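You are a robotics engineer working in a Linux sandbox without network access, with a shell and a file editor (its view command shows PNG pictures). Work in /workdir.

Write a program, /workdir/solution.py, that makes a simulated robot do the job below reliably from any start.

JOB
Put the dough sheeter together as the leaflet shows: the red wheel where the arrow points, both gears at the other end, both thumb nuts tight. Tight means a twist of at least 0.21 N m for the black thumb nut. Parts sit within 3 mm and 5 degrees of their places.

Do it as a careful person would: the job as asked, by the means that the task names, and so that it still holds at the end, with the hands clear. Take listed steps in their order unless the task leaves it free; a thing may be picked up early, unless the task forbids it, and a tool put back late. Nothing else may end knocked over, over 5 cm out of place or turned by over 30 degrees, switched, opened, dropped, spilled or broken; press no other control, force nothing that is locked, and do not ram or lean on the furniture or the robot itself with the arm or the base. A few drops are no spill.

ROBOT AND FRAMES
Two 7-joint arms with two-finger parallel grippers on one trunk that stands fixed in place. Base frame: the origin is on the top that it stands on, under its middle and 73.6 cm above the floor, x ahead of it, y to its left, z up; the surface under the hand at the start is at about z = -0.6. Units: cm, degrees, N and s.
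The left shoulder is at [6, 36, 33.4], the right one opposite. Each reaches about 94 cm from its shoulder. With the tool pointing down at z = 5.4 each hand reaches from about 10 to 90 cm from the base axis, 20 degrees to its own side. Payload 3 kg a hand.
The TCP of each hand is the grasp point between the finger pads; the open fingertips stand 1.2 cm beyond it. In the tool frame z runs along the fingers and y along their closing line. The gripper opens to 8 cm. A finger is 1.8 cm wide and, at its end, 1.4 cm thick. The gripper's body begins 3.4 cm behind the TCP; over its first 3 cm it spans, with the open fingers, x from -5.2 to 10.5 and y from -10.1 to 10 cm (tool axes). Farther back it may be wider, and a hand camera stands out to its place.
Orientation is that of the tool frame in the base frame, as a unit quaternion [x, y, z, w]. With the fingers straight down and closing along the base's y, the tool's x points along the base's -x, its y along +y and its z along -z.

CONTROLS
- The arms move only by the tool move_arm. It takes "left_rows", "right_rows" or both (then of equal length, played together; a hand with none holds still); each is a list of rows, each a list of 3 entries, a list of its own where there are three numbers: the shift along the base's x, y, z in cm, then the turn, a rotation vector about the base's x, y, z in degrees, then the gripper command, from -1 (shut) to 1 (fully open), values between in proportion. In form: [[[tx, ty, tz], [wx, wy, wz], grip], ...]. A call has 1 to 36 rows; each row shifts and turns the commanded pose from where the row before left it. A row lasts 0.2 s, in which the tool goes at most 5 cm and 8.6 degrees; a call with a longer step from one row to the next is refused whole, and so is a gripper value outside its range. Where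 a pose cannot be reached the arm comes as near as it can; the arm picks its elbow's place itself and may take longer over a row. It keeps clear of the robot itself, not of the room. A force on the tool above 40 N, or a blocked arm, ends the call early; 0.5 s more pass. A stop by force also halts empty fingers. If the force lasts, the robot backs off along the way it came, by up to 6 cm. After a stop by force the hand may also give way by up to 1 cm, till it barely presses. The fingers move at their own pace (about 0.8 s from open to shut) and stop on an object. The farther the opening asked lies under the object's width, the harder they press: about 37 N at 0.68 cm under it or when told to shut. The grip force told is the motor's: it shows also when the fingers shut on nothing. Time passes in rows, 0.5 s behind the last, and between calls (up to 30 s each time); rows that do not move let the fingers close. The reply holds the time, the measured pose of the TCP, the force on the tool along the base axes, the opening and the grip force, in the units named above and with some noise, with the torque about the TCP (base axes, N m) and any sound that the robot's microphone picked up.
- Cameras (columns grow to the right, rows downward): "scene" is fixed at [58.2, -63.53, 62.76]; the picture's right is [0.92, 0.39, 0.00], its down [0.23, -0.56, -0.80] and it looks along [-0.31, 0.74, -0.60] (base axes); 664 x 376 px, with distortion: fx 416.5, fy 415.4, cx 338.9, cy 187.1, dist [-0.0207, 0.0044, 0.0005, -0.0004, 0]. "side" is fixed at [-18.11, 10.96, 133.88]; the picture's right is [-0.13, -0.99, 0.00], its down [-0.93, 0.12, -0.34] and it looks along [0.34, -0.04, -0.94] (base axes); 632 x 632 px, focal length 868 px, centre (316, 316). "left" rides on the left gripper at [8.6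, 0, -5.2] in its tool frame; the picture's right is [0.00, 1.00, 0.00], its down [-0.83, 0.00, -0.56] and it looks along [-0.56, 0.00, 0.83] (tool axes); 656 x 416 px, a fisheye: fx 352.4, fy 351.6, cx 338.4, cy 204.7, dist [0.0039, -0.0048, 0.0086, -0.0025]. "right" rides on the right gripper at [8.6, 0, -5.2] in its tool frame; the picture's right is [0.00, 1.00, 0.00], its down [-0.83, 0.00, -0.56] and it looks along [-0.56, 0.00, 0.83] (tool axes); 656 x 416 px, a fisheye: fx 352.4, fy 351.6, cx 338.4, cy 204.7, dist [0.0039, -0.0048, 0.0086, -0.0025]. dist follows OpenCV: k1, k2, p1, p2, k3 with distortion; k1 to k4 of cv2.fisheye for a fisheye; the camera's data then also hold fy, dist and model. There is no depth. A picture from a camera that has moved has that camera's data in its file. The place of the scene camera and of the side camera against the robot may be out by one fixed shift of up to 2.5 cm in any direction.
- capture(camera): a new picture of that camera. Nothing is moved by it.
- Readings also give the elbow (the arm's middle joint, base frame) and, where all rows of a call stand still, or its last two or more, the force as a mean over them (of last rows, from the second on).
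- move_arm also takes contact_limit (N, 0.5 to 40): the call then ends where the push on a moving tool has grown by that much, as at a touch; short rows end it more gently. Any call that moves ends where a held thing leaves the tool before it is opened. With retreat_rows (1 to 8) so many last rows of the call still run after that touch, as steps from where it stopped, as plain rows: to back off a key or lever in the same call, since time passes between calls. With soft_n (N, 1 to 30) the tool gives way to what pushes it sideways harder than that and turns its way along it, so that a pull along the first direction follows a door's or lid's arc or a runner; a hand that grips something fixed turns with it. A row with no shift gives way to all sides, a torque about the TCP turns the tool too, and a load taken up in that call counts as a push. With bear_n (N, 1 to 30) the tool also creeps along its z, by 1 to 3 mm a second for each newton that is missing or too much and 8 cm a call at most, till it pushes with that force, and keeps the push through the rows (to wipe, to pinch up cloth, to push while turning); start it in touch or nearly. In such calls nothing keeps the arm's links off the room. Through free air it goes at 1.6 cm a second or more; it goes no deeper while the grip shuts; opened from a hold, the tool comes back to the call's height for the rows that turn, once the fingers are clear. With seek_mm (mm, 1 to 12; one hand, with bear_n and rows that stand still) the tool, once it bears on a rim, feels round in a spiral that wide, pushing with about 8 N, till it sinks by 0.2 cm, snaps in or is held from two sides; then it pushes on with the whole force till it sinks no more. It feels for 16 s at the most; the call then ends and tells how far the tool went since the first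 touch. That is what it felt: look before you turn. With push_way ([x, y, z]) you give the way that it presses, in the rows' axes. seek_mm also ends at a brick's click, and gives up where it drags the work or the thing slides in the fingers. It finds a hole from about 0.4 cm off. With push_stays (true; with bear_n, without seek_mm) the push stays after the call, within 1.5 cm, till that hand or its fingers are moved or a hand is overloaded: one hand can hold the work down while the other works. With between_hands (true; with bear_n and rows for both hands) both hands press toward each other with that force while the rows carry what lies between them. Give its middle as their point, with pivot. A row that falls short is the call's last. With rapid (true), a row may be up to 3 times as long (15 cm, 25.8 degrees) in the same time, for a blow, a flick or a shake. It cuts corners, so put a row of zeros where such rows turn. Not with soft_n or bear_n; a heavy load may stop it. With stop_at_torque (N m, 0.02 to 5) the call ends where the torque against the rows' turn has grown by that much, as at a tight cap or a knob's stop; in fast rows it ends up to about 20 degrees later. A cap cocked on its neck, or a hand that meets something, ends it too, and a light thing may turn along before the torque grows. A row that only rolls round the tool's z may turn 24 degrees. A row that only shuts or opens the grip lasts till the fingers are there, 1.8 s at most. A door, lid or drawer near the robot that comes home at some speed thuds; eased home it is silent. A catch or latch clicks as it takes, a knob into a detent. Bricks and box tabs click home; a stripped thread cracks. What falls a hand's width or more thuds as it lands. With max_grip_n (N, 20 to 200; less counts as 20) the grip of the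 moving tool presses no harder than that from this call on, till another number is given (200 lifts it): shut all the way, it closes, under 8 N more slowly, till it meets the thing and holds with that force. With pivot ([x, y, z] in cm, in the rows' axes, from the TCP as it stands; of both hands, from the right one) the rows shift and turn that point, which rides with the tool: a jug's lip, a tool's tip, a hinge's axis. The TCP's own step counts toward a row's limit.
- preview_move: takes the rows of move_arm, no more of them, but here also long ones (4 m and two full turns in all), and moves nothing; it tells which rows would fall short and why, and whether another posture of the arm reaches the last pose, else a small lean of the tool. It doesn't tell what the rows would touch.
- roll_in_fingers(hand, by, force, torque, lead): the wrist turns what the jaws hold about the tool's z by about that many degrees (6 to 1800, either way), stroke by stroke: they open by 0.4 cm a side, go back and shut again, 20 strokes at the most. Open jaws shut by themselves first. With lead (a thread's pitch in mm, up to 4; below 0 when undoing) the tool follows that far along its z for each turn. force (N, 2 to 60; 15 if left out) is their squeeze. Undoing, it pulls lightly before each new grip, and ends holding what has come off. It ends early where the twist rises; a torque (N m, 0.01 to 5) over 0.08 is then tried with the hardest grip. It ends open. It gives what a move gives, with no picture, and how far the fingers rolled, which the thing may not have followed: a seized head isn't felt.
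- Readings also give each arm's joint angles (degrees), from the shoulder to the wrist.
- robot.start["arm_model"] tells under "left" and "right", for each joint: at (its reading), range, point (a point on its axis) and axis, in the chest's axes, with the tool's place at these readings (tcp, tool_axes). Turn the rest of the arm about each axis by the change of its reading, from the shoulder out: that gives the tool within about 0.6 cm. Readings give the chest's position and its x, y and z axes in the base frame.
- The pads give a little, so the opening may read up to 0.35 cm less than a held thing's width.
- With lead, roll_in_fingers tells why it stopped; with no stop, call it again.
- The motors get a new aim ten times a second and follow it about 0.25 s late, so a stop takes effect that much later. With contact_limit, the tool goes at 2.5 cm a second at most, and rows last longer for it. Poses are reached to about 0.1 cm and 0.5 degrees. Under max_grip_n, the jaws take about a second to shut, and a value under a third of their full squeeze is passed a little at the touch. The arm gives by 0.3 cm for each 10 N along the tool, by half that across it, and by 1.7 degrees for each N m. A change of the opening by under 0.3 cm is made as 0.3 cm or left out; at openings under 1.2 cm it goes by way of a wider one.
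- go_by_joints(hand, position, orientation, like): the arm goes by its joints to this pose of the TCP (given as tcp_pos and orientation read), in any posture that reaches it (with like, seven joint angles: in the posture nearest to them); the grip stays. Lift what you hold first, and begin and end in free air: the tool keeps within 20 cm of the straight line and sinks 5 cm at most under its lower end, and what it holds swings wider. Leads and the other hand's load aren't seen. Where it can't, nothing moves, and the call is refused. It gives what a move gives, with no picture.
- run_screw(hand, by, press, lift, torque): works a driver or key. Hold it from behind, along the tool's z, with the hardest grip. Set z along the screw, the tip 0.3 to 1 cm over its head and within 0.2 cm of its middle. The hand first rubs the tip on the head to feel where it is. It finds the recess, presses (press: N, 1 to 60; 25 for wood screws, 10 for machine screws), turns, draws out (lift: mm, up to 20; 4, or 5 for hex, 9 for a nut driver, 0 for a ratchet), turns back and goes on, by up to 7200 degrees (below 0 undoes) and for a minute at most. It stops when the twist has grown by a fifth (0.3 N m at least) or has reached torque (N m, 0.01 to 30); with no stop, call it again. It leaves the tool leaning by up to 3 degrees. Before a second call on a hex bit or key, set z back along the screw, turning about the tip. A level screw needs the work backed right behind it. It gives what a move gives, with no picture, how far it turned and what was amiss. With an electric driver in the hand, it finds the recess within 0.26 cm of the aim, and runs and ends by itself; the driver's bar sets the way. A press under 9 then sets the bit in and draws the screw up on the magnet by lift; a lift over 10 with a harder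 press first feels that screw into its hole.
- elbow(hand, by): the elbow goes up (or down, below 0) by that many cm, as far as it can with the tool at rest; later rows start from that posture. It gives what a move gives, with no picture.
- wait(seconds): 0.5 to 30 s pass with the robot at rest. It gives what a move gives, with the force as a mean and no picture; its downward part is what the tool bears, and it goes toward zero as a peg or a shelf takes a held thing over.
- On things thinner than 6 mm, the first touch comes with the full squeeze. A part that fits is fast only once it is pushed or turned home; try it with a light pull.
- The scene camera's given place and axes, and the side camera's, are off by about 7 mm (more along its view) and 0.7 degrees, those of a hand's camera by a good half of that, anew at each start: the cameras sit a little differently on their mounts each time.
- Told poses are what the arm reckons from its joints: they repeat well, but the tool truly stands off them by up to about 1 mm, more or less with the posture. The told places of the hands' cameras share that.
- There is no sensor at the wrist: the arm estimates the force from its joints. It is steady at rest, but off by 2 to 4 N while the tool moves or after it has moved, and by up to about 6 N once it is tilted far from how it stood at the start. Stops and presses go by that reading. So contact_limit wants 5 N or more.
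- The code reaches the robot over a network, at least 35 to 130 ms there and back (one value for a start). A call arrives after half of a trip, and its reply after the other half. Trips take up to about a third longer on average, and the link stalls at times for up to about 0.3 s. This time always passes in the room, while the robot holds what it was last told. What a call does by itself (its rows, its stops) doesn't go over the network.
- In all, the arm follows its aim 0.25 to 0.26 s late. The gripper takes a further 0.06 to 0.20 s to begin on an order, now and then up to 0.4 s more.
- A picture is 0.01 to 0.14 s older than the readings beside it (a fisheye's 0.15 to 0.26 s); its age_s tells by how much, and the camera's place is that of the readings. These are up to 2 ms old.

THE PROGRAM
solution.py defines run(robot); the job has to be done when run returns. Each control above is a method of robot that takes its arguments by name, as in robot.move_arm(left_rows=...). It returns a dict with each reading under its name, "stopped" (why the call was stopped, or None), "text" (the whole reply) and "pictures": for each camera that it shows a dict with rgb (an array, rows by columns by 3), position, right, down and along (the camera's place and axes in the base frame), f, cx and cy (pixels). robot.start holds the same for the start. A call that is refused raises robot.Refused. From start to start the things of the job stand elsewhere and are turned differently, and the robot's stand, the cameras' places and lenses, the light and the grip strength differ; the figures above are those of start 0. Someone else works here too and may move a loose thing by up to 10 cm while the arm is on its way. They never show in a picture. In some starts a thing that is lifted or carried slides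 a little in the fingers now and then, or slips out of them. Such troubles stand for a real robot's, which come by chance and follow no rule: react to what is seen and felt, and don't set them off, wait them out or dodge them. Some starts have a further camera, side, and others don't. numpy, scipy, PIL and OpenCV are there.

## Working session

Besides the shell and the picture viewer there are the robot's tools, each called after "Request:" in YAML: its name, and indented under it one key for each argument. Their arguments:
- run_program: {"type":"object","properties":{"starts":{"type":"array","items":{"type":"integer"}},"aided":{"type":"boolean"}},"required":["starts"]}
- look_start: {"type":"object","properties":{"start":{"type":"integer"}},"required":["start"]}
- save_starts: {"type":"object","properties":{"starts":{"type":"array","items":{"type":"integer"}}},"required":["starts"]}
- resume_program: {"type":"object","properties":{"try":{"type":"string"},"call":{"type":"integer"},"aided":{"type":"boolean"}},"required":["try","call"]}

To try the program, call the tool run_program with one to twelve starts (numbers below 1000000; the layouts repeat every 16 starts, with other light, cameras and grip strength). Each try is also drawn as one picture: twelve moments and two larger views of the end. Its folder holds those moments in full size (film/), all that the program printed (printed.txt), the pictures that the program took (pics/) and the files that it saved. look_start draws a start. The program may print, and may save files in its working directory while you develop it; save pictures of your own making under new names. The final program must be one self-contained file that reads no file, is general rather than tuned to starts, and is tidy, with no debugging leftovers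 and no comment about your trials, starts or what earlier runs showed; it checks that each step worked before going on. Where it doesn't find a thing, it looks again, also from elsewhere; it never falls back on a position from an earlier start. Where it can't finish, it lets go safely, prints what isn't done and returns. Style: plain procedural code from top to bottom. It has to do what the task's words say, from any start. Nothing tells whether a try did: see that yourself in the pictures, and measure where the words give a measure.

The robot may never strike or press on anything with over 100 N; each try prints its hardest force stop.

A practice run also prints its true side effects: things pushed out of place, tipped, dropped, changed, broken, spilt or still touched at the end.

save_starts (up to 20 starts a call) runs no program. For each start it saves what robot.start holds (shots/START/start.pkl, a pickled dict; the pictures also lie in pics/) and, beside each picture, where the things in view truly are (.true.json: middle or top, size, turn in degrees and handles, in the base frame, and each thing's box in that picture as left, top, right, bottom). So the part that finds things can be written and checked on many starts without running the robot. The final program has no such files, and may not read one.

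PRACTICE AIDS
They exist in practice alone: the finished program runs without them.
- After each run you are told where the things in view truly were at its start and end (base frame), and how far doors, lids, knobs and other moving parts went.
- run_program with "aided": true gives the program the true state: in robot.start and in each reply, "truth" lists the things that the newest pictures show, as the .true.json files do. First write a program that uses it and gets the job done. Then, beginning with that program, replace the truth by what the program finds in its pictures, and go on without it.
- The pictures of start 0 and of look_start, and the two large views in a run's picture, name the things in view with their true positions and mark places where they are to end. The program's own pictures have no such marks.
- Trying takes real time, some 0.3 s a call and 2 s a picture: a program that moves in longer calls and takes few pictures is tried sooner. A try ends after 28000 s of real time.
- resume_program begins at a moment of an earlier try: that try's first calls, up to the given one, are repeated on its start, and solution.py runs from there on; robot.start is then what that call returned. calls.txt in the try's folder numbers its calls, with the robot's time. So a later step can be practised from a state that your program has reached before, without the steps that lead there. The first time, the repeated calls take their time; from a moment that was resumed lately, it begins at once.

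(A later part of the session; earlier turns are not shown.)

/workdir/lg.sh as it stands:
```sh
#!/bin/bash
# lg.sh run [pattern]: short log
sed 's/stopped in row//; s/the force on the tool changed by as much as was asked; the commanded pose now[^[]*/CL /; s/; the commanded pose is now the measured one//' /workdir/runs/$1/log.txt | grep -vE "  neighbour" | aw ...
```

```bash
cd /workdir && ./lg.sh 031_start38 . 200 | awk '/plan nut/{f=1} f' | grep -v "still there" | head -190
```

```text
[1018   97] plan nut right exact 6.2 tilt 0 [0.   0.   1.16] 5.0 7.5 0
[1028   97] take right True [-0.04 -0.04  0.04]
[1029   97] closed 3.02 2.99 [-1.2, -2.3, 0.5] 28.9
[1033   97] lifted 3.02 [-0.6, -0.1, 0.6] [0.03, -0.01, -0.05]
[1035   97] seat v149 0.73 [-0.08  0.03 -0.12] [-0.06  0.35 -0.  ]
[1045   98] put in nut height 4.5 entry 1.36 short 0 tilt 0 [  61.33   18.51    0.    114.32    0.1    47.4  -183.03]
[1046   98] seat v150 0.61 [ 0.01 -0.01 -0.01] [-0.05 -0.38 -0.  ]
[1046   98] frame v150 0.55 [ 0.01  0.01 -0.04] [-0.01 -0.    0.12]
[1052   98] seat v151 0.64 [ 0.01  0.   -0.01] [-0.02 -0.21 -0.  ]
[1052   98] frame v151 0.57 [-0.02 -0.   -0.07] [-0.02  0.01  0.02]
[1058   98]   ! start_thread glide right  6 (right hand): CL [34.92 16.93 16.77] off [-0.02  0.03  0.8 ] 0.3 F [-0.8, 0.2, 0.8] w 3.01
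[1058   98] touch [-0.01 -0.01  1.33]
[1068   98] bear 200 [34.98 16.89 15.07] [-1.2, 0.6, 5.0] [0.07, -0.17, 0.01] None
[1069   98] seat v152 0.6 [ 0.01  0.01 -0.04] [-0.04  0.84 -0.  ]
[1124   98] rolled 720 720.0 None [-0.02 -0.05  1.35] 4.74 [ 57.3  22.2   4.  116.3  -1.8  41.2  18.8]
[1125   98] nut height v153 0.47 0.55 [0.02 0.03 0.49]
[1173   98] rolled 720 720.0 None [-0.02 -0.03  1.21] 4.72 [ 57.4  22.6   3.9 115.5  -1.7  42.3  19.5]
[1174   98] nut height v154 0.24 0.55 [0.04 0.02 0.22]
[1246   98] rolled 720 720.0 None [-0.04 -0.02  0.92] 4.74 [  37.1   24.8   25.   116.   -15.2   41.7 -147.7]
[1247   98] nut height v155 -0.03 0.68 [-0.02 -0.02  0.01]
[1262   98]   ! put_in run_down right the twist at the wrist rose to the torque asked for [34.91 16.82 15.38] off [0. 0. 0.] 0.0 F [-2.4, 1.0, -0.1] w 4.74
[1262   98] rolled 232 1.0 the twist at the wrist rose to the torque asked for [ 0.   -0.01  1.  ] 4.74 [  37.1   25.    25.1  115.4  -15.2   42.9 -145.3]
[1263   98] nut height v156 0.01 0.65 [-0.   -0.03  0.01]
[1276   98] twists -0.08 [0.35 0.35 0.33 0.36 0.35 0.36 0.41]
[1285   99] seated ['v157', 'v158'] 0.51 [ 0.03 -0.01 -0.07] 0.15
[1286   99] == checkpoint 15 step 8 clock 1215.6 MB 449
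[1295  100] inspect nut ['v159', 'v160'] 0.62 [36.41 43.4   0.9 ] [ 0.02  0.03 -0.07] [-0.  0.  1.]
[1295  100] plan nut left exact 5.9 tilt 0 [0.   0.   1.16] 5.0 7.5 0
[1305  100] take left True [ 0.01  0.02 -0.  ]
[1307  100] closed 3.06 2.99 [-1.1, -1.6, 0.8] 28.5
[1309  100]   ! creep glide left  5 (left hand): the held thing left the tool [36.41 43.31  3.07] off [ 0.01 -0.03  0.01] 0.0 F [-0.2, -1.3, -1.4] w 0.0
[1325  101] candidate nut [36.35 43.32  0.79] 0.66 1
[1325  101] == checkpoint 16 step 8 clock 1266.6 MB 449
[1336  102] inspect nut ['v167', 'v168'] 0.63 [36.4  43.29  0.84] [ 0.04 -0.04  0.05] [-0.  0.  1.]
[1336  102] plan nut left exact 5.9 tilt 0 [0.   0.   1.16] 5.0 7.5 0
[1345  102] take left True [-0.03 -0.04  0.01]
[1346  102] closed 3.06 2.99 [-0.9, -1.5, 0.8] 29.4
[1351  102] lifted 3.06 [-0.6, -2.1, -0.1] [0.35, -0.38, 0.11]
[1352  102] seat v171 0.74 [-0.02  0.01 -0.02] [ 0.18  0.27 -0.  ]
[1355  103]   ! hop hop left stopped (left hand): the held thing left the tool [43.67 32.54 13.77] off [-1.49  7.37 -2.64] 17.6 F [-0.4, -0.8, 0.0] w 0.0
[1355  103]   sound: heard: thud
[1376  104] candidate nut [42.31 35.18  1.2 ] 0.66 166
[1377  104] == checkpoint 17 step 8 clock 1333.2 MB 449
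[1383  105] inspect nut ['v176', 'v177'] 0.51 [42.27 35.17  1.33] [-0.05 -0.01  0.13] [-0.01 -0.28 -0.96]
[1384  105] plan nut left shift 55.3 tilt 24 [ 0.64  0.   -0.66] 5.0 7.5 0
[1395  106] take left True [-0.06 -0.04 -0.  ]
[1397  106] closed 3.01 2.99 [-2.3, -1.2, -0.8] 29.3
[1402  106] lifted 3.01 [-2.3, -1.7, -0.5] [0.2, -0.18, -0.09]
[1403  106] seat v180 0.6 [0.07 0.03 0.03] [-0.8  -0.25  0.32]
[1420  106]   ! creep glide left  10 (left hand): CL [ 44.52 -19.37   0.9 ] off [ 0.07 -0.02  0.37] 0.3 F [-1.1, 0.6, 0.9] w 2.94
[1420  106] laid [ 44.   -19.     0.07] [ 0.07 -0.02  0.07]
[1424  106] == checkpoint 18 step 8 clock 1381.8 MB 449
[1433  107] inspect nut ['v181', 'v182'] 0.63 [ 43.87 -18.77  -0.1 ] [-0.13  0.23 -0.17] [-0.  0. -1.]
[1434  107] plan nut right shift 63.7 tilt 30 [ 0.5   0.   -0.76] 5.0 7.5 0
[1444  108] take right True [0.01 0.   0.01]
[1445  108] closed 3.01 2.99 [-0.8, 2.2, 1.6] 29.2
[1451  108] lifted 3.01 [-1.6, -1.1, 0.3] [0.24, -0.19, -0.16]
[1452  108] seat v185 0.66 [ 0.15  0.06 -0.13] [-0.28  2.57 -0.54]
[1462  108]   ! creep glide right  10 (right hand): CL [ 48.02 -25.29   0.66] off [0.02 0.04 0.33] 0.3 F [0.0, -0.3, -1.0] w 3.01
[1462  108] laid [ 48.   -25.    -0.11] [0.02 0.04 0.03]
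[1466  108] == checkpoint 19 step 8 clock 1427.8 MB 449
[1471  108] inspect nut ['v186', 'v187'] 0.61 [ 48.11 -24.77  -0.17] [ 0.11  0.23 -0.06] [ 0.  0. -1.]
[1471  109] plan nut right shift 64.0 tilt 30 [ 0.5   0.   -0.76] 5.0 7.5 0
[1484  109] take right True [-0.03 -0.09  0.07]
[1485  109] closed 3.06 2.99 [-2.4, 1.6, 2.1] 29.2
[1489  109] lifted 3.06 [-1.8, -0.2, -2.0] [-0.17, -0.31, -0.07]
[1490  109] seat v190 0.66 [ 0.18  0.03 -0.19] [ 0.09  2.01 -0.39]
[1506  109]   ! creep glide right  10 (right hand): CL [ 48.04 -31.28   0.66] off [0.01 0.04 0.33] 0.1 F [-1.3, -0.1, -1.2] w 3.06
[1506  109] laid [ 48.   -31.    -0.11] [0.01 0.04 0.03]
[1509  109] == checkpoint 20 step 8 clock 1477.4 MB 449
[1515  109] inspect nut ['v191', 'v192'] 0.67 [ 48.03 -30.72  -0.16] [ 0.03  0.28 -0.05] [-0. -0. -1.]
[1515  110] plan nut right shift 64.0 tilt 30 [ 0.5   0.   -0.76] 5.0 7.5 0
[1527  110] take right True [-0.01  0.02  0.06]
[1528  110] closed 3.04 2.99 [-1.5, 0.9, 4.4] 28.5
[1533  110] lifted 3.04 [-1.4, 1.2, 0.5] [-0.08, -0.14, -0.1]
[1534  110] seat v195 0.61 [ 0.23  0.09 -0.21] [-0.32  2.47 -0.23]
[1542  110]   ! creep glide right  10 (right hand): CL [ 54.14 -27.25   0.65] off [ 0.01 -0.02  0.32] 0.1 F [-1.9, 1.5, 2.5] w 3.02
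[1542  110] laid [ 54.   -27.    -0.11] [ 0.01 -0.02  0.02]
[1546  110] == checkpoint 21 step 8 clock 1523.8 MB 449
[1551  111] inspect nut ['v196', 'v197'] 0.65 [ 54.09 -26.79  -0.22] [ 0.09  0.21 -0.11] [-0.  0. -1.]
[1551  111] plan nut right shift 64.4 tilt 30 [ 0.5   0.   -0.76] 5.0 7.5 0
[1565  112]   ! creep glide right  15 (right hand): CL [ 54.06 -26.5    0.64] off [ 0.05 -0.    0.07] 0.3 F [-1.0, 2.0, 1.3] w 5.02
[1565  112] take right False [ 0.05 -0.05  0.06]
[1568  112] == checkpoint 22 step 8 clock 1556.4 MB 449
[1575  112] inspect nut ['v200', 'v201'] 0.62 [ 54.09 -26.76  -0.24] [-0.    0.23 -0.04] [-0.  0. -1.]
[1575  113] plan nut right shift 64.6 tilt 30 [ 0.5   0.   -0.76] 5.0 7.5 0
[1585  113] take right True [0.07 0.03 0.06]
[1587  113] closed 3.07 2.99 [-1.5, 1.4, 2.7] 29.0
[1591  113] lifted 3.07 [-0.5, 1.3, -0.2] [-0.25, 0.01, -0.1]
[1592  113] seat v204 0.65 [ 0.24  0.01 -0.26] [-0.23  2.69 -0.19]
[1593  113] refused right [ 89.3  48.2 -59.6 141.7  42.2  15.3  52.8] [  71.3    26.32  -60.    143.78   83.39   54.24 -145.93] it found no way there; nothing moved
[1605  113] laid [ 48.   -23.    -0.11] [0.02 0.05 0.  ]
[1607  113]   ! set_opening glide right  1 (right hand): the force on the tool passed its limit at 40 N (the readings are from after the [ 48.   -23.11   0.65] off [-0.01  0.02  0.31] 0.3 F [-0.4, 0.8
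[1609  113] == checkpoint 23 step 8 clock 1605.7 MB 449
[1615  114] inspect nut ['v205', 'v206'] 0.64 [ 47.93 -22.69  -0.17] [-0.07  0.31 -0.06] [ 0. -0. -1.]
[1616  114] plan nut right shift 64.0 tilt 30 [ 0.5   0.   -0.76] 5.0 7.5 0
[1629  114] take right True [0.   0.07 0.05]
[1630  114] closed 3.01 2.99 [-2.9, 1.4, 0.3] 29.2
[1635  114] lifted 3.01 [-1.6, 0.9, -1.7] [-0.12, -0.01, 0.03]
[1636  114] seat v209 0.64 [ 0.2  -0.03 -0.19] [ 0.14  2.6  -0.18]
[1645  115]   ! creep glide right  11 (right hand): CL [ 46.02 -17.27   0.78] off [ 0.01 -0.    0.45] 0.2 F [-0.6, 0.7, 0.3] w 2.99
[1645  115] laid [ 46.   -17.    -0.11] [ 0.01 -0.    0.15]
[1648  115] == checkpoint 24 step 8 clock 1654.8 MB 449
[1654  115] inspect nut ['v210', 'v211'] 0.67 [ 45.95 -16.77  -0.22] [-0.05  0.23 -0.11] [-0.  0. -1.]
[1654  116] plan nut right shift 64.4 tilt 30 [ 0.5   0.   -0.76] 5.0 7.5 0
[1667  116]   ! creep glide right  15 (right hand): CL [ 46.35 -16.77   0.64] off [0.06 0.04 0.09] 0.3 F [-1.5, 1.3, 2.4] w 4.99
[1667  116] take right False [-0.    0.05  0.11]
[1669  116] == checkpoint 25 step 8 clock 1687.2 MB 449
[1675  117] inspect nut ['v214', 'v215'] 0.65 [ 45.94 -16.76  -0.14] [ 0.15 -0.03  0.07] [-0.  0. -1.]
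[1675  117] plan nut right shift 63.9 tilt 30 [ 0.5   0.   -0.76] 5.0 7.5 0
[1684  118] take right True [ 0.04 -0.   -0.  ]
[1685  118] closed 3.04 2.99 [0.0, 1.1, 0.4] 29.5
[1689  118] lifted 3.04 [-1.4, 0.2, -0.7] [0.14, -0.11, -0.13]
[1690  118] seat v218 0.64 [ 0.09  0.05 -0.07] [ 0.08  0.66 -0.41]
[1697  118] laid [ 48.   -23.    -0.11] [0.04 0.01 0.01]
[1700  118] == checkpoint 26 step 8 clock 1728.0 MB 449
[1706  118] inspect nut ['v219', 'v220'] 0.62 [ 48.11 -22.93  -0.21] [ 0.11  0.07 -0.1 ] [-0.  0. -1.]
[1706  119] plan nut right shift 64.3 tilt 30 [ 0.5   0.   -0.76] 5.0 7.5 0
[1716  119] take right True [ 0.09 -0.04  0.06]
[1718  119] closed 3.06 2.99 [-0.5, 0.0, 3.5] 28.8
[1722  119] lifted 3.06 [0.1, 1.0, -1.1] [0.16, 0.0, 0.0]
[1722  119] seat v223 0.71 [ 0.11 -0.01 -0.2 ] [ 0.14  1.27 -0.29]
[1730  119]   ! creep glide right  10 (right hand): CL [ 47.92 -31.23   0.68] off [0.02 0.02 0.34] 0.3 F [0.2, 0.4, -0.2] w 3.06
[1730  119] laid [ 48.   -31.    -0.11] [0.02 0.02 0.04]
[1733  119] == checkpoint 27 step 8 clock 1772.2 MB 449
[1738  120] inspect nut ['v224', 'v225'] 0.67 [ 48.06 -30.86  -0.22] [ 0.06  0.14 -0.11] [-0. -0. -1.]
[1738  120] plan nut right shift 64.4 tilt 30 [ 0.5   0.   -0.76] 5.0 7.5 0
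[1749  120]   ! creep glide right  15 (right hand): CL [ 48.06 -30.53   0.63] off [ 0.   -0.05  0.08] 0.3 F [0.4, -0.5, 0.8] w 4.96
[1749  120] take right False [ 0.08 -0.    0.04]
[1752  120] == checkpoint 28 step 8 clock 1802.7 MB 449
[1757  121] inspect nut ['v228', 'v229'] 0.68 [ 48.11 -30.79  -0.23] [ 0.03  0.19 -0.02] [ 0. -0. -1.]
[1757  122] plan nut right shift 64.5 tilt 30 [ 0.5   0.   -0.76] 5.0 7.5 0
[1766  122] take right True [0.07 0.01 0.06]
[1768  122] closed 3.07 2.99 [0.1, 1.0, 4.1] 28.2
[1772  122] lifted 3.07 [0.8, 0.7, -2.2] [0.1, 0.3, -0.13]
[1773  122] seat v232 0.6 [ 0.3   0.08 -0.31] [-0.42  3.2  -0.27]
[1785  122]   ! creep glide right  9 (right hand): CL [ 48.32 -23.65   1.26] off [0.02 0.02 0.69] 0.2 F [-0.9, 0.1, 1.2] w 3.07
[1786  122]   ! creep glide right  4 (right hand): CL [ 48.31 -23.66   1.21] off [0.01 0.01 0.64] 0.2 F [-0.6, -0.1, 2.1] w 3.07
[1786  122] laid [ 48.   -23.     0.71] [0.01 0.01 0.34]
```

```bash
cd /workdir && ./lg.sh 031_start20 . 200 | awk '/plan nut/{f=1} f' | grep -vE "still there|closed|lifted|take " | head -90; ./lg.sh 031_start31 "seated|look" 200
```

```text
[ 859  101] plan nut left exact 6.6 tilt 0 [0.   0.   1.15] 4.8 7.5 0
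[ 877  102] seat v116 0.65 [-0.11  0.12  0.05] [0.09 0.68 0.01]
[ 883  102] put in nut height 4.5 entry 1.28 short 0 tilt 1 [ 48.46  -9.96   0.   153.57  -0.95  35.89  44.05]
[ 885  102] seat v117 0.61 [-0.03  0.01  0.02] [0.01 0.51 0.01]
[ 885  102] frame v117 0.59 [-0.11  0.09  0.04] [-0.04  0.06 -0.09]
[ 891  102] seat v118 0.59 [-0.01  0.    0.01] [ 0.03 -0.01  0.  ]
[ 891  102] frame v118 0.56 [-0.11  0.09  0.  ] [-0.02  0.03 -0.01]
[ 897  102] touch [0.16 0.11 0.72]
[ 907  102] bear 200 [33.29  5.34 14.32] [-6.7, -2.9, 7.5] [-0.01, 0.46, 0.27] None
[ 909  102] seat v119 0.58 [-0.06 -0.02  0.02] [0.45 0.85 0.02]
[ 958  102] rolled 720 720.0 None [ 0.09 -0.01  1.48] 4.43 [  39.1   -3.4    9.2  154.4    1.5   28.6 -158.6]
[ 960  102] nut height v120 0.38 0.52 [-0.07 -0.08  0.4 ]
[1012  102] rolled 720 720.0 None [0.05 0.   1.1 ] 4.45 [  33.1   -2.7   15.3  154.1    0.6   28.9 -158. ]
[1014  102] nut height v121 0.15 0.49 [-0.07 -0.06  0.15]
[1063  102]   ! put_in run_down left the twist at the wrist rose to the torque asked for [33.39  5.48 14.64] off [0. 0. 0.] 0.0 F [1.0, 0.1, 0.0] w 4.45
[1063  102] rolled 645 394.0 the twist at the wrist rose to the torque asked for [0.02 0.04 0.98] 4.45 [ 26.8  -2.8  21.6 154.6   2.9  27.7 -25.3]
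[1065  102] nut height v122 0.02 0.51 [ 0.18 -0.01  0.06]
[1074  102] twists 0.27 [0.4  0.39 0.4 ]
[1082  103] seated ['v123', 'v124'] 0.47 [ 0.06 -0.04  0.02] 0.14
[1083  103] == checkpoint 13 step 8 clock 958.9 MB 312
[1103  106] inspect nut ['v125', 'v126', 'v127'] 0.56 [12.36 24.73  0.13] [ 0.09 -0.04  0.  ] [0. 0. 1.]
[1112  114] cramped 1.29 0.6 0.52 [ 99.5 -27.7   0.2   0.1   0.1   1.6   6.2]
[1112  114] plan nut right shift -1.3 tilt 28 [ 0.03 -0.64  1.49] 6.2 12.0 0
[1135  115]   ! rise glide right  4 (right hand): the held thing left the tool [12.38 23.84  5.2 ] off [-0.04 -0.09 -8.42] 0.1 F [0.6, 0.4, -2.4] w 0.0
[1139  115]   ! rise glide right short [12.39 23.77 22.1 ] off [ 0.01 -0.07 -1.28] 0.2 F [-0.6, 1.0, -0.8] w 3.4
[1158  118] candidate nut [17.38 23.43  0.01] 0.63 178
[1159  118] == checkpoint 14 step 8 clock 1053.4 MB 312
[1171  120] inspect nut ['v134', 'v135'] 0.58 [17.29 23.46 -0.03] [-0.09  0.03 -0.04] [ 0. -0. -1.]
[1181  130] cramped 1.32 0.6 0.49 [149.8  -0.6   0.1   0.4  -0.1   1.3   5.1]
[1181  130] cramped 1.32 0.6 0.48 [158.6  -0.9  -0.1  -0.2   0.    1.3   4.4]
[1187  136] plan nut right shift -1.3 tilt 1 [ 0.25  0.11 -1.33] 4.4 15.0 0
[1200  138] refused right [ 78.37   3.82 -11.42 110.47   1.08  65.63 -70.24] [ 78.82  22.03   0.   115.34   1.31  42.34 -80.75] it found no way there; nothing moved
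[1201  138] refused right [ 78.59  12.92  -5.71 112.91   1.19  53.99 -75.5 ] [ 78.82  22.03   0.   115.34   1.31  42.34 -80.75] it found no way there; nothing moved
[1201  138] refused right [ 78.71  17.47  -2.86 114.12   1.25  48.16 -78.13] [ 78.82  22.03   0.   115.34   1.31  42.34 -80.75] it found no way there; nothing moved
[1220  138] seat v138 0.51 [ 0.02  0.11 -0.05] [ 1.92 -0.59 -0.1 ]
[1243  145] laid [ 46.   -21.     0.09] [-0.03 -0.   -0.05]
[1247  145] == checkpoint 15 step 8 clock 1137.4 MB 312
[1253  145] inspect nut ['v139', 'v140'] 0.58 [ 46.   -21.08  -0.05] [ 0.   -0.08 -0.14] [-0.  0. -1.]
[1268  160] cramped 1.32 0.6 0.47 [282.9   0.1   0.1  -0.    0.    1.3   7.1]
[1268  160] plan nut right shift -1.3 tilt 0 [-0.    0.02 -1.33] 7.1 7.5 0
[1295  160] seat v143 0.54 [ 0.07  0.1  -0.11] [ 1.49 -0.98  0.42]
[1319  166]   ! creep glide right  10 (right hand): CL [18.15 -0.99  1.46] off [-0.01  0.01  0.42] 0.3 F [-0.8, 1.2, -0.9] w 2.79
[1319  166] laid [18.   -1.    0.09] [-0.01  0.01  0.12]
[1322  166] == checkpoint 16 step 8 clock 1207.4 MB 312
[1329  166] inspect nut ['v144', 'v145'] 0.55 [18.11 -0.98 -0.06] [ 0.11  0.02 -0.15] [-0.  0. -1.]
[1338  175] cramped 1.32 0.6 0.46 [308.1   0.3  -0.1  -0.4   0.1   1.3   7.5]
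[1341  179] plan nut right shift -1.3 tilt 0 [-0.28 -0.21 -1.33] 7.5 7.5 0
[1366  179] seat v148 0.48 [ 0.09  0.12 -0.09] [ 1.58 -0.24 -0.33]
[1413  195]   ! creep glide right  10 (right hand): CL [18.22 -7.    1.29] off [-0.07  0.05  0.27] 0.2 F [-1.0, -1.2, 0.5] w 2.81
[1413  195] laid [18.   -7.    0.09] [-0.07  0.05 -0.03]
[1416  195] == checkpoint 17 step 8 clock 1282.7 MB 312
[1427  196] inspect nut ['v149', 'v150'] 0.54 [18.15 -6.8   0.1 ] [0.15 0.2  0.01] [ 0. -0. -1.]
[1427  196] plan nut left shift 88.2 tilt 0 [-0.   0.  -0.9] 4.8 7.5 0
[1447  197] seat v153 0.53 [-0.09  0.1   0.06] [ 1.28 -0.16 -0.04]
[1456  197] laid [ 18.   -13.     0.09] [-0.03 -0.02 -0.  ]
[1460  197] == checkpoint 18 step 8 clock 1331.5 MB 312
[1465  197] inspect nut ['v154', 'v155'] 0.5 [ 17.98 -12.64   0.1 ] [-0.02  0.36  0.01] [ 0.  0. -1.]
[1466  198] plan nut left shift 88.3 tilt 0 [-0.   0.  -0.9] 4.8 7.5 0
[1482  198] seat v158 0.6 [-0.1   0.1   0.11] [ 0.56 -0.88  0.11]
[1492  198] laid [ 46.   -21.     0.09] [ 0.02 -0.04 -0.03]
[1496  198] == checkpoint 19 step 8 clock 1374.6 MB 312
[1505  199] inspect nut ['v159', 'v160'] 0.63 [ 45.98 -20.88  -0.05] [-0.02  0.12 -0.14] [ 0.  0. -1.]
[1517  211] cramped 1.32 0.6 0.48 [ 5.7  0.  -0.1 -0.2 -0.1  1.3  7.3]
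[1517  211] plan nut right shift -1.3 tilt 0 [ 0.21  0.1  -1.33] 7.3 7.5 0
[1537  211] seat v163 0.55 [ 0.11  0.11 -0.11] [ 1.63 -0.11  0.02]
[1607  249]   ! creep glide right  10 (right hand): CL [ 45.97 -21.13   1.3 ] off [ 0.04 -0.    0.31] 0.3 F [-0.2, -0.3, -0.1] w 2.84
[1607  249] laid [ 46.   -21.     0.09] [ 0.04 -0.    0.01]
[1610  249] == checkpoint 20 step 8 clock 1459.1 MB 312
[1616  249] inspect nut ['v164', 'v165'] 0.61 [ 46.09 -21.1   -0.08] [ 0.09 -0.1  -0.17] [ 0.  0. -1.]
[1629  262] cramped 1.31 0.6 0.45 [186.2  -0.4  -0.   -0.5   0.    1.3   5.3]
[1656  290] plan nut right shift -1.3 tilt 0 [-0.42 -0.25 -1.33] 5.3 7.5 0
[1682  290] seat v168 0.56 [ 0.12  0.12 -0.13] [ 0.31 -1.04 -0.8 ]
[1699  294] laid [18.   -1.    0.09] [-0.02  0.02 -0.01]
[1702  294] == checkpoint 21 step 8 clock 1533.5 MB 312
[1708  295] inspect nut ['v169', 'v170'] 0.54 [17.97 -0.82 -0.04] [-0.03  0.18 -0.13] [ 0.  0. -1.]
[1718  304] cramped 1.32 0.6 0.48 [25.5  0.2  0.2 -0.2 -0.   1.3  4.6]
[1720  307] plan nut right shift -1.3 tilt 0 [ 0.19 -0.03 -1.33] 4.6 9.0 0
[1739  307] seat v173 0.48 [ 0.05  0.1  -0.1 ] [ 1.24 -1.64 -0.31]
[1787  330]   ! creep glide right  10 (right hand): CL [17.84 -7.19  1.35] off [-0.03 -0.05  0.27] 0.2 F [0.7, 0.5, -0.2] w 2.84
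[1787  330] laid [18.   -7.    0.09] [-0.03 -0.05 -0.03]
[1789  330] == checkpoint 22 step 8 clock 1606.1 MB 312
[1803  331] inspect nut ['v174', 'v175', 'v176'] 0.41 [18.2  -7.07  0.14] [ 0.2  -0.07  0.05] [ 0. -0. -1.]
[1803  332] plan nut left shift 87.4 tilt 0 [-0.   0.  -0.9] 4.8 10.5 0
[1820  332] seat v179 0.49 [-0.11  0.11  0.  ] [ 1.6  -1.35 -0.05]
[1844  343]   ! creep glide left  10 (left hand): CL [ 15.98 -12.88   1.07] off [ 0.03 -0.03  0.34] 0.1 F [1.8, 0.0, -0.9] w 2.83
[1844  343] laid [ 16.   -13.     0.09] [ 0.03 -0.03  0.04]
[1846  343] == checkpoint 23 step 8 clock 1673.2 MB 312
[1851  343] inspect nut ['v180', 'v181'] 0.52 [ 15.97 -12.89   0.05] [-0.03  0.11 -0.04] [ 0. -0. -1.]
[1861  353] cramped 1.35 0.6 0.57 [270.6   0.2   0.1  -0.3   0.    1.3   4.2]
[1869  360] plan nut left shift -1.4 tilt 0 [-0.03  0.26 -1.33] 4.2 7.5 0
[ 417   70] seated ['v039', 'v040'] 0.61 [-0.02 -0.09  0.03] 0.11
[ 493   74] seated ['v049', 'v050'] 0.4 [0.04 0.02 0.04] 0.08
[ 503   74] seated ['v049', 'v050', 'v051', 'v052'] 0.39 [0.   0.04 0.05] 0.1
[ 503   75] seated? 0.39 [0.   0.04 0.05] 0.1
[ 562   78] seated ['v061', 'v062'] 0.54 [-0.01 -0.1   0.02] 0.15
[ 624   81] seated ['v072', 'v073'] 0.46 [0.05 0.1  0.03] 0.12
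[ 681   83] seated ['v082', 'v083'] 0.61 [-0.06  0.01 -0.12] 0.15
[ 747   86] seated ['v093', 'v094'] 0.59 [-0.02  0.03 -0.09] 0.12
[ 820   89] seated ['v104', 'v105'] 0.4 [-0.01  0.03  0.06] 0.1
[ 829   90] seated ['v104', 'v105', 'v106', 'v107'] 0.39 [ 0.01 -0.    0.03] 0.06
[ 829   90] seated? 0.39 [ 0.01 -0.    0.03] 0.06
[1072   93] seated ['v119', 'v120'] 0.51 [0.07 0.03 0.09] 0.18
[1300   95] seated ['v132', 'v133'] 0.62 [ 0.02 -0.   -0.03] 0.07
[1366   97] seated ['v142', 'v143'] 0.76 [ 0.07 -0.05 -0.01] 0.11
[1422   99] seated ['v152', 'v153'] 0.74 [-0.06  0.05  0.04] 0.13
[1444  100] last look wheel roller 0.54 [-0.01 -0.06 -0.  ] 0.7806133
[1444  100] last look plain roller 0.49 [ 0.09  0.01 -0.02] 0.39408228
[1444  100] last look bridge 0.44 [-0.04 -0.06  0.01] 0.975
[1444  100] last look plate 0.63 [ 0.04 -0.02  0.09] 0.87098
[1444  100] last look plate 0.64 [-0.03  0.06  0.04] 0.51118445
[1444  100] last look block 0.43 [-0.17 -0.05 -0.08] None
[1444  101] last look block 0.41 [-0.02  0.07 -0.05] None
[1444  101] last look block 0.55 [-0.01  0.03  0.33] None
[1451  101] seated ['v160', 'v161'] 0.52 [0.1  0.1  0.24] 0.34
[1462  101] seated ['v160', 'v161', 'v162', 'v163'] 0.49 [0.18 0.1  0.28] 0.4
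[1463  102] seated? 0.51 [-0.14  0.09  1.4 ] 1.47
[1463  102] last look block 0.55 [ 0.04 -0.02  0.07] None
[1463  102] last look nut 0.52 [-0.04  0.01  0.04] 0.8405739
[1463  102] last look nut 0.56 [-0.    0.01  0.  ] 0.9363353
```

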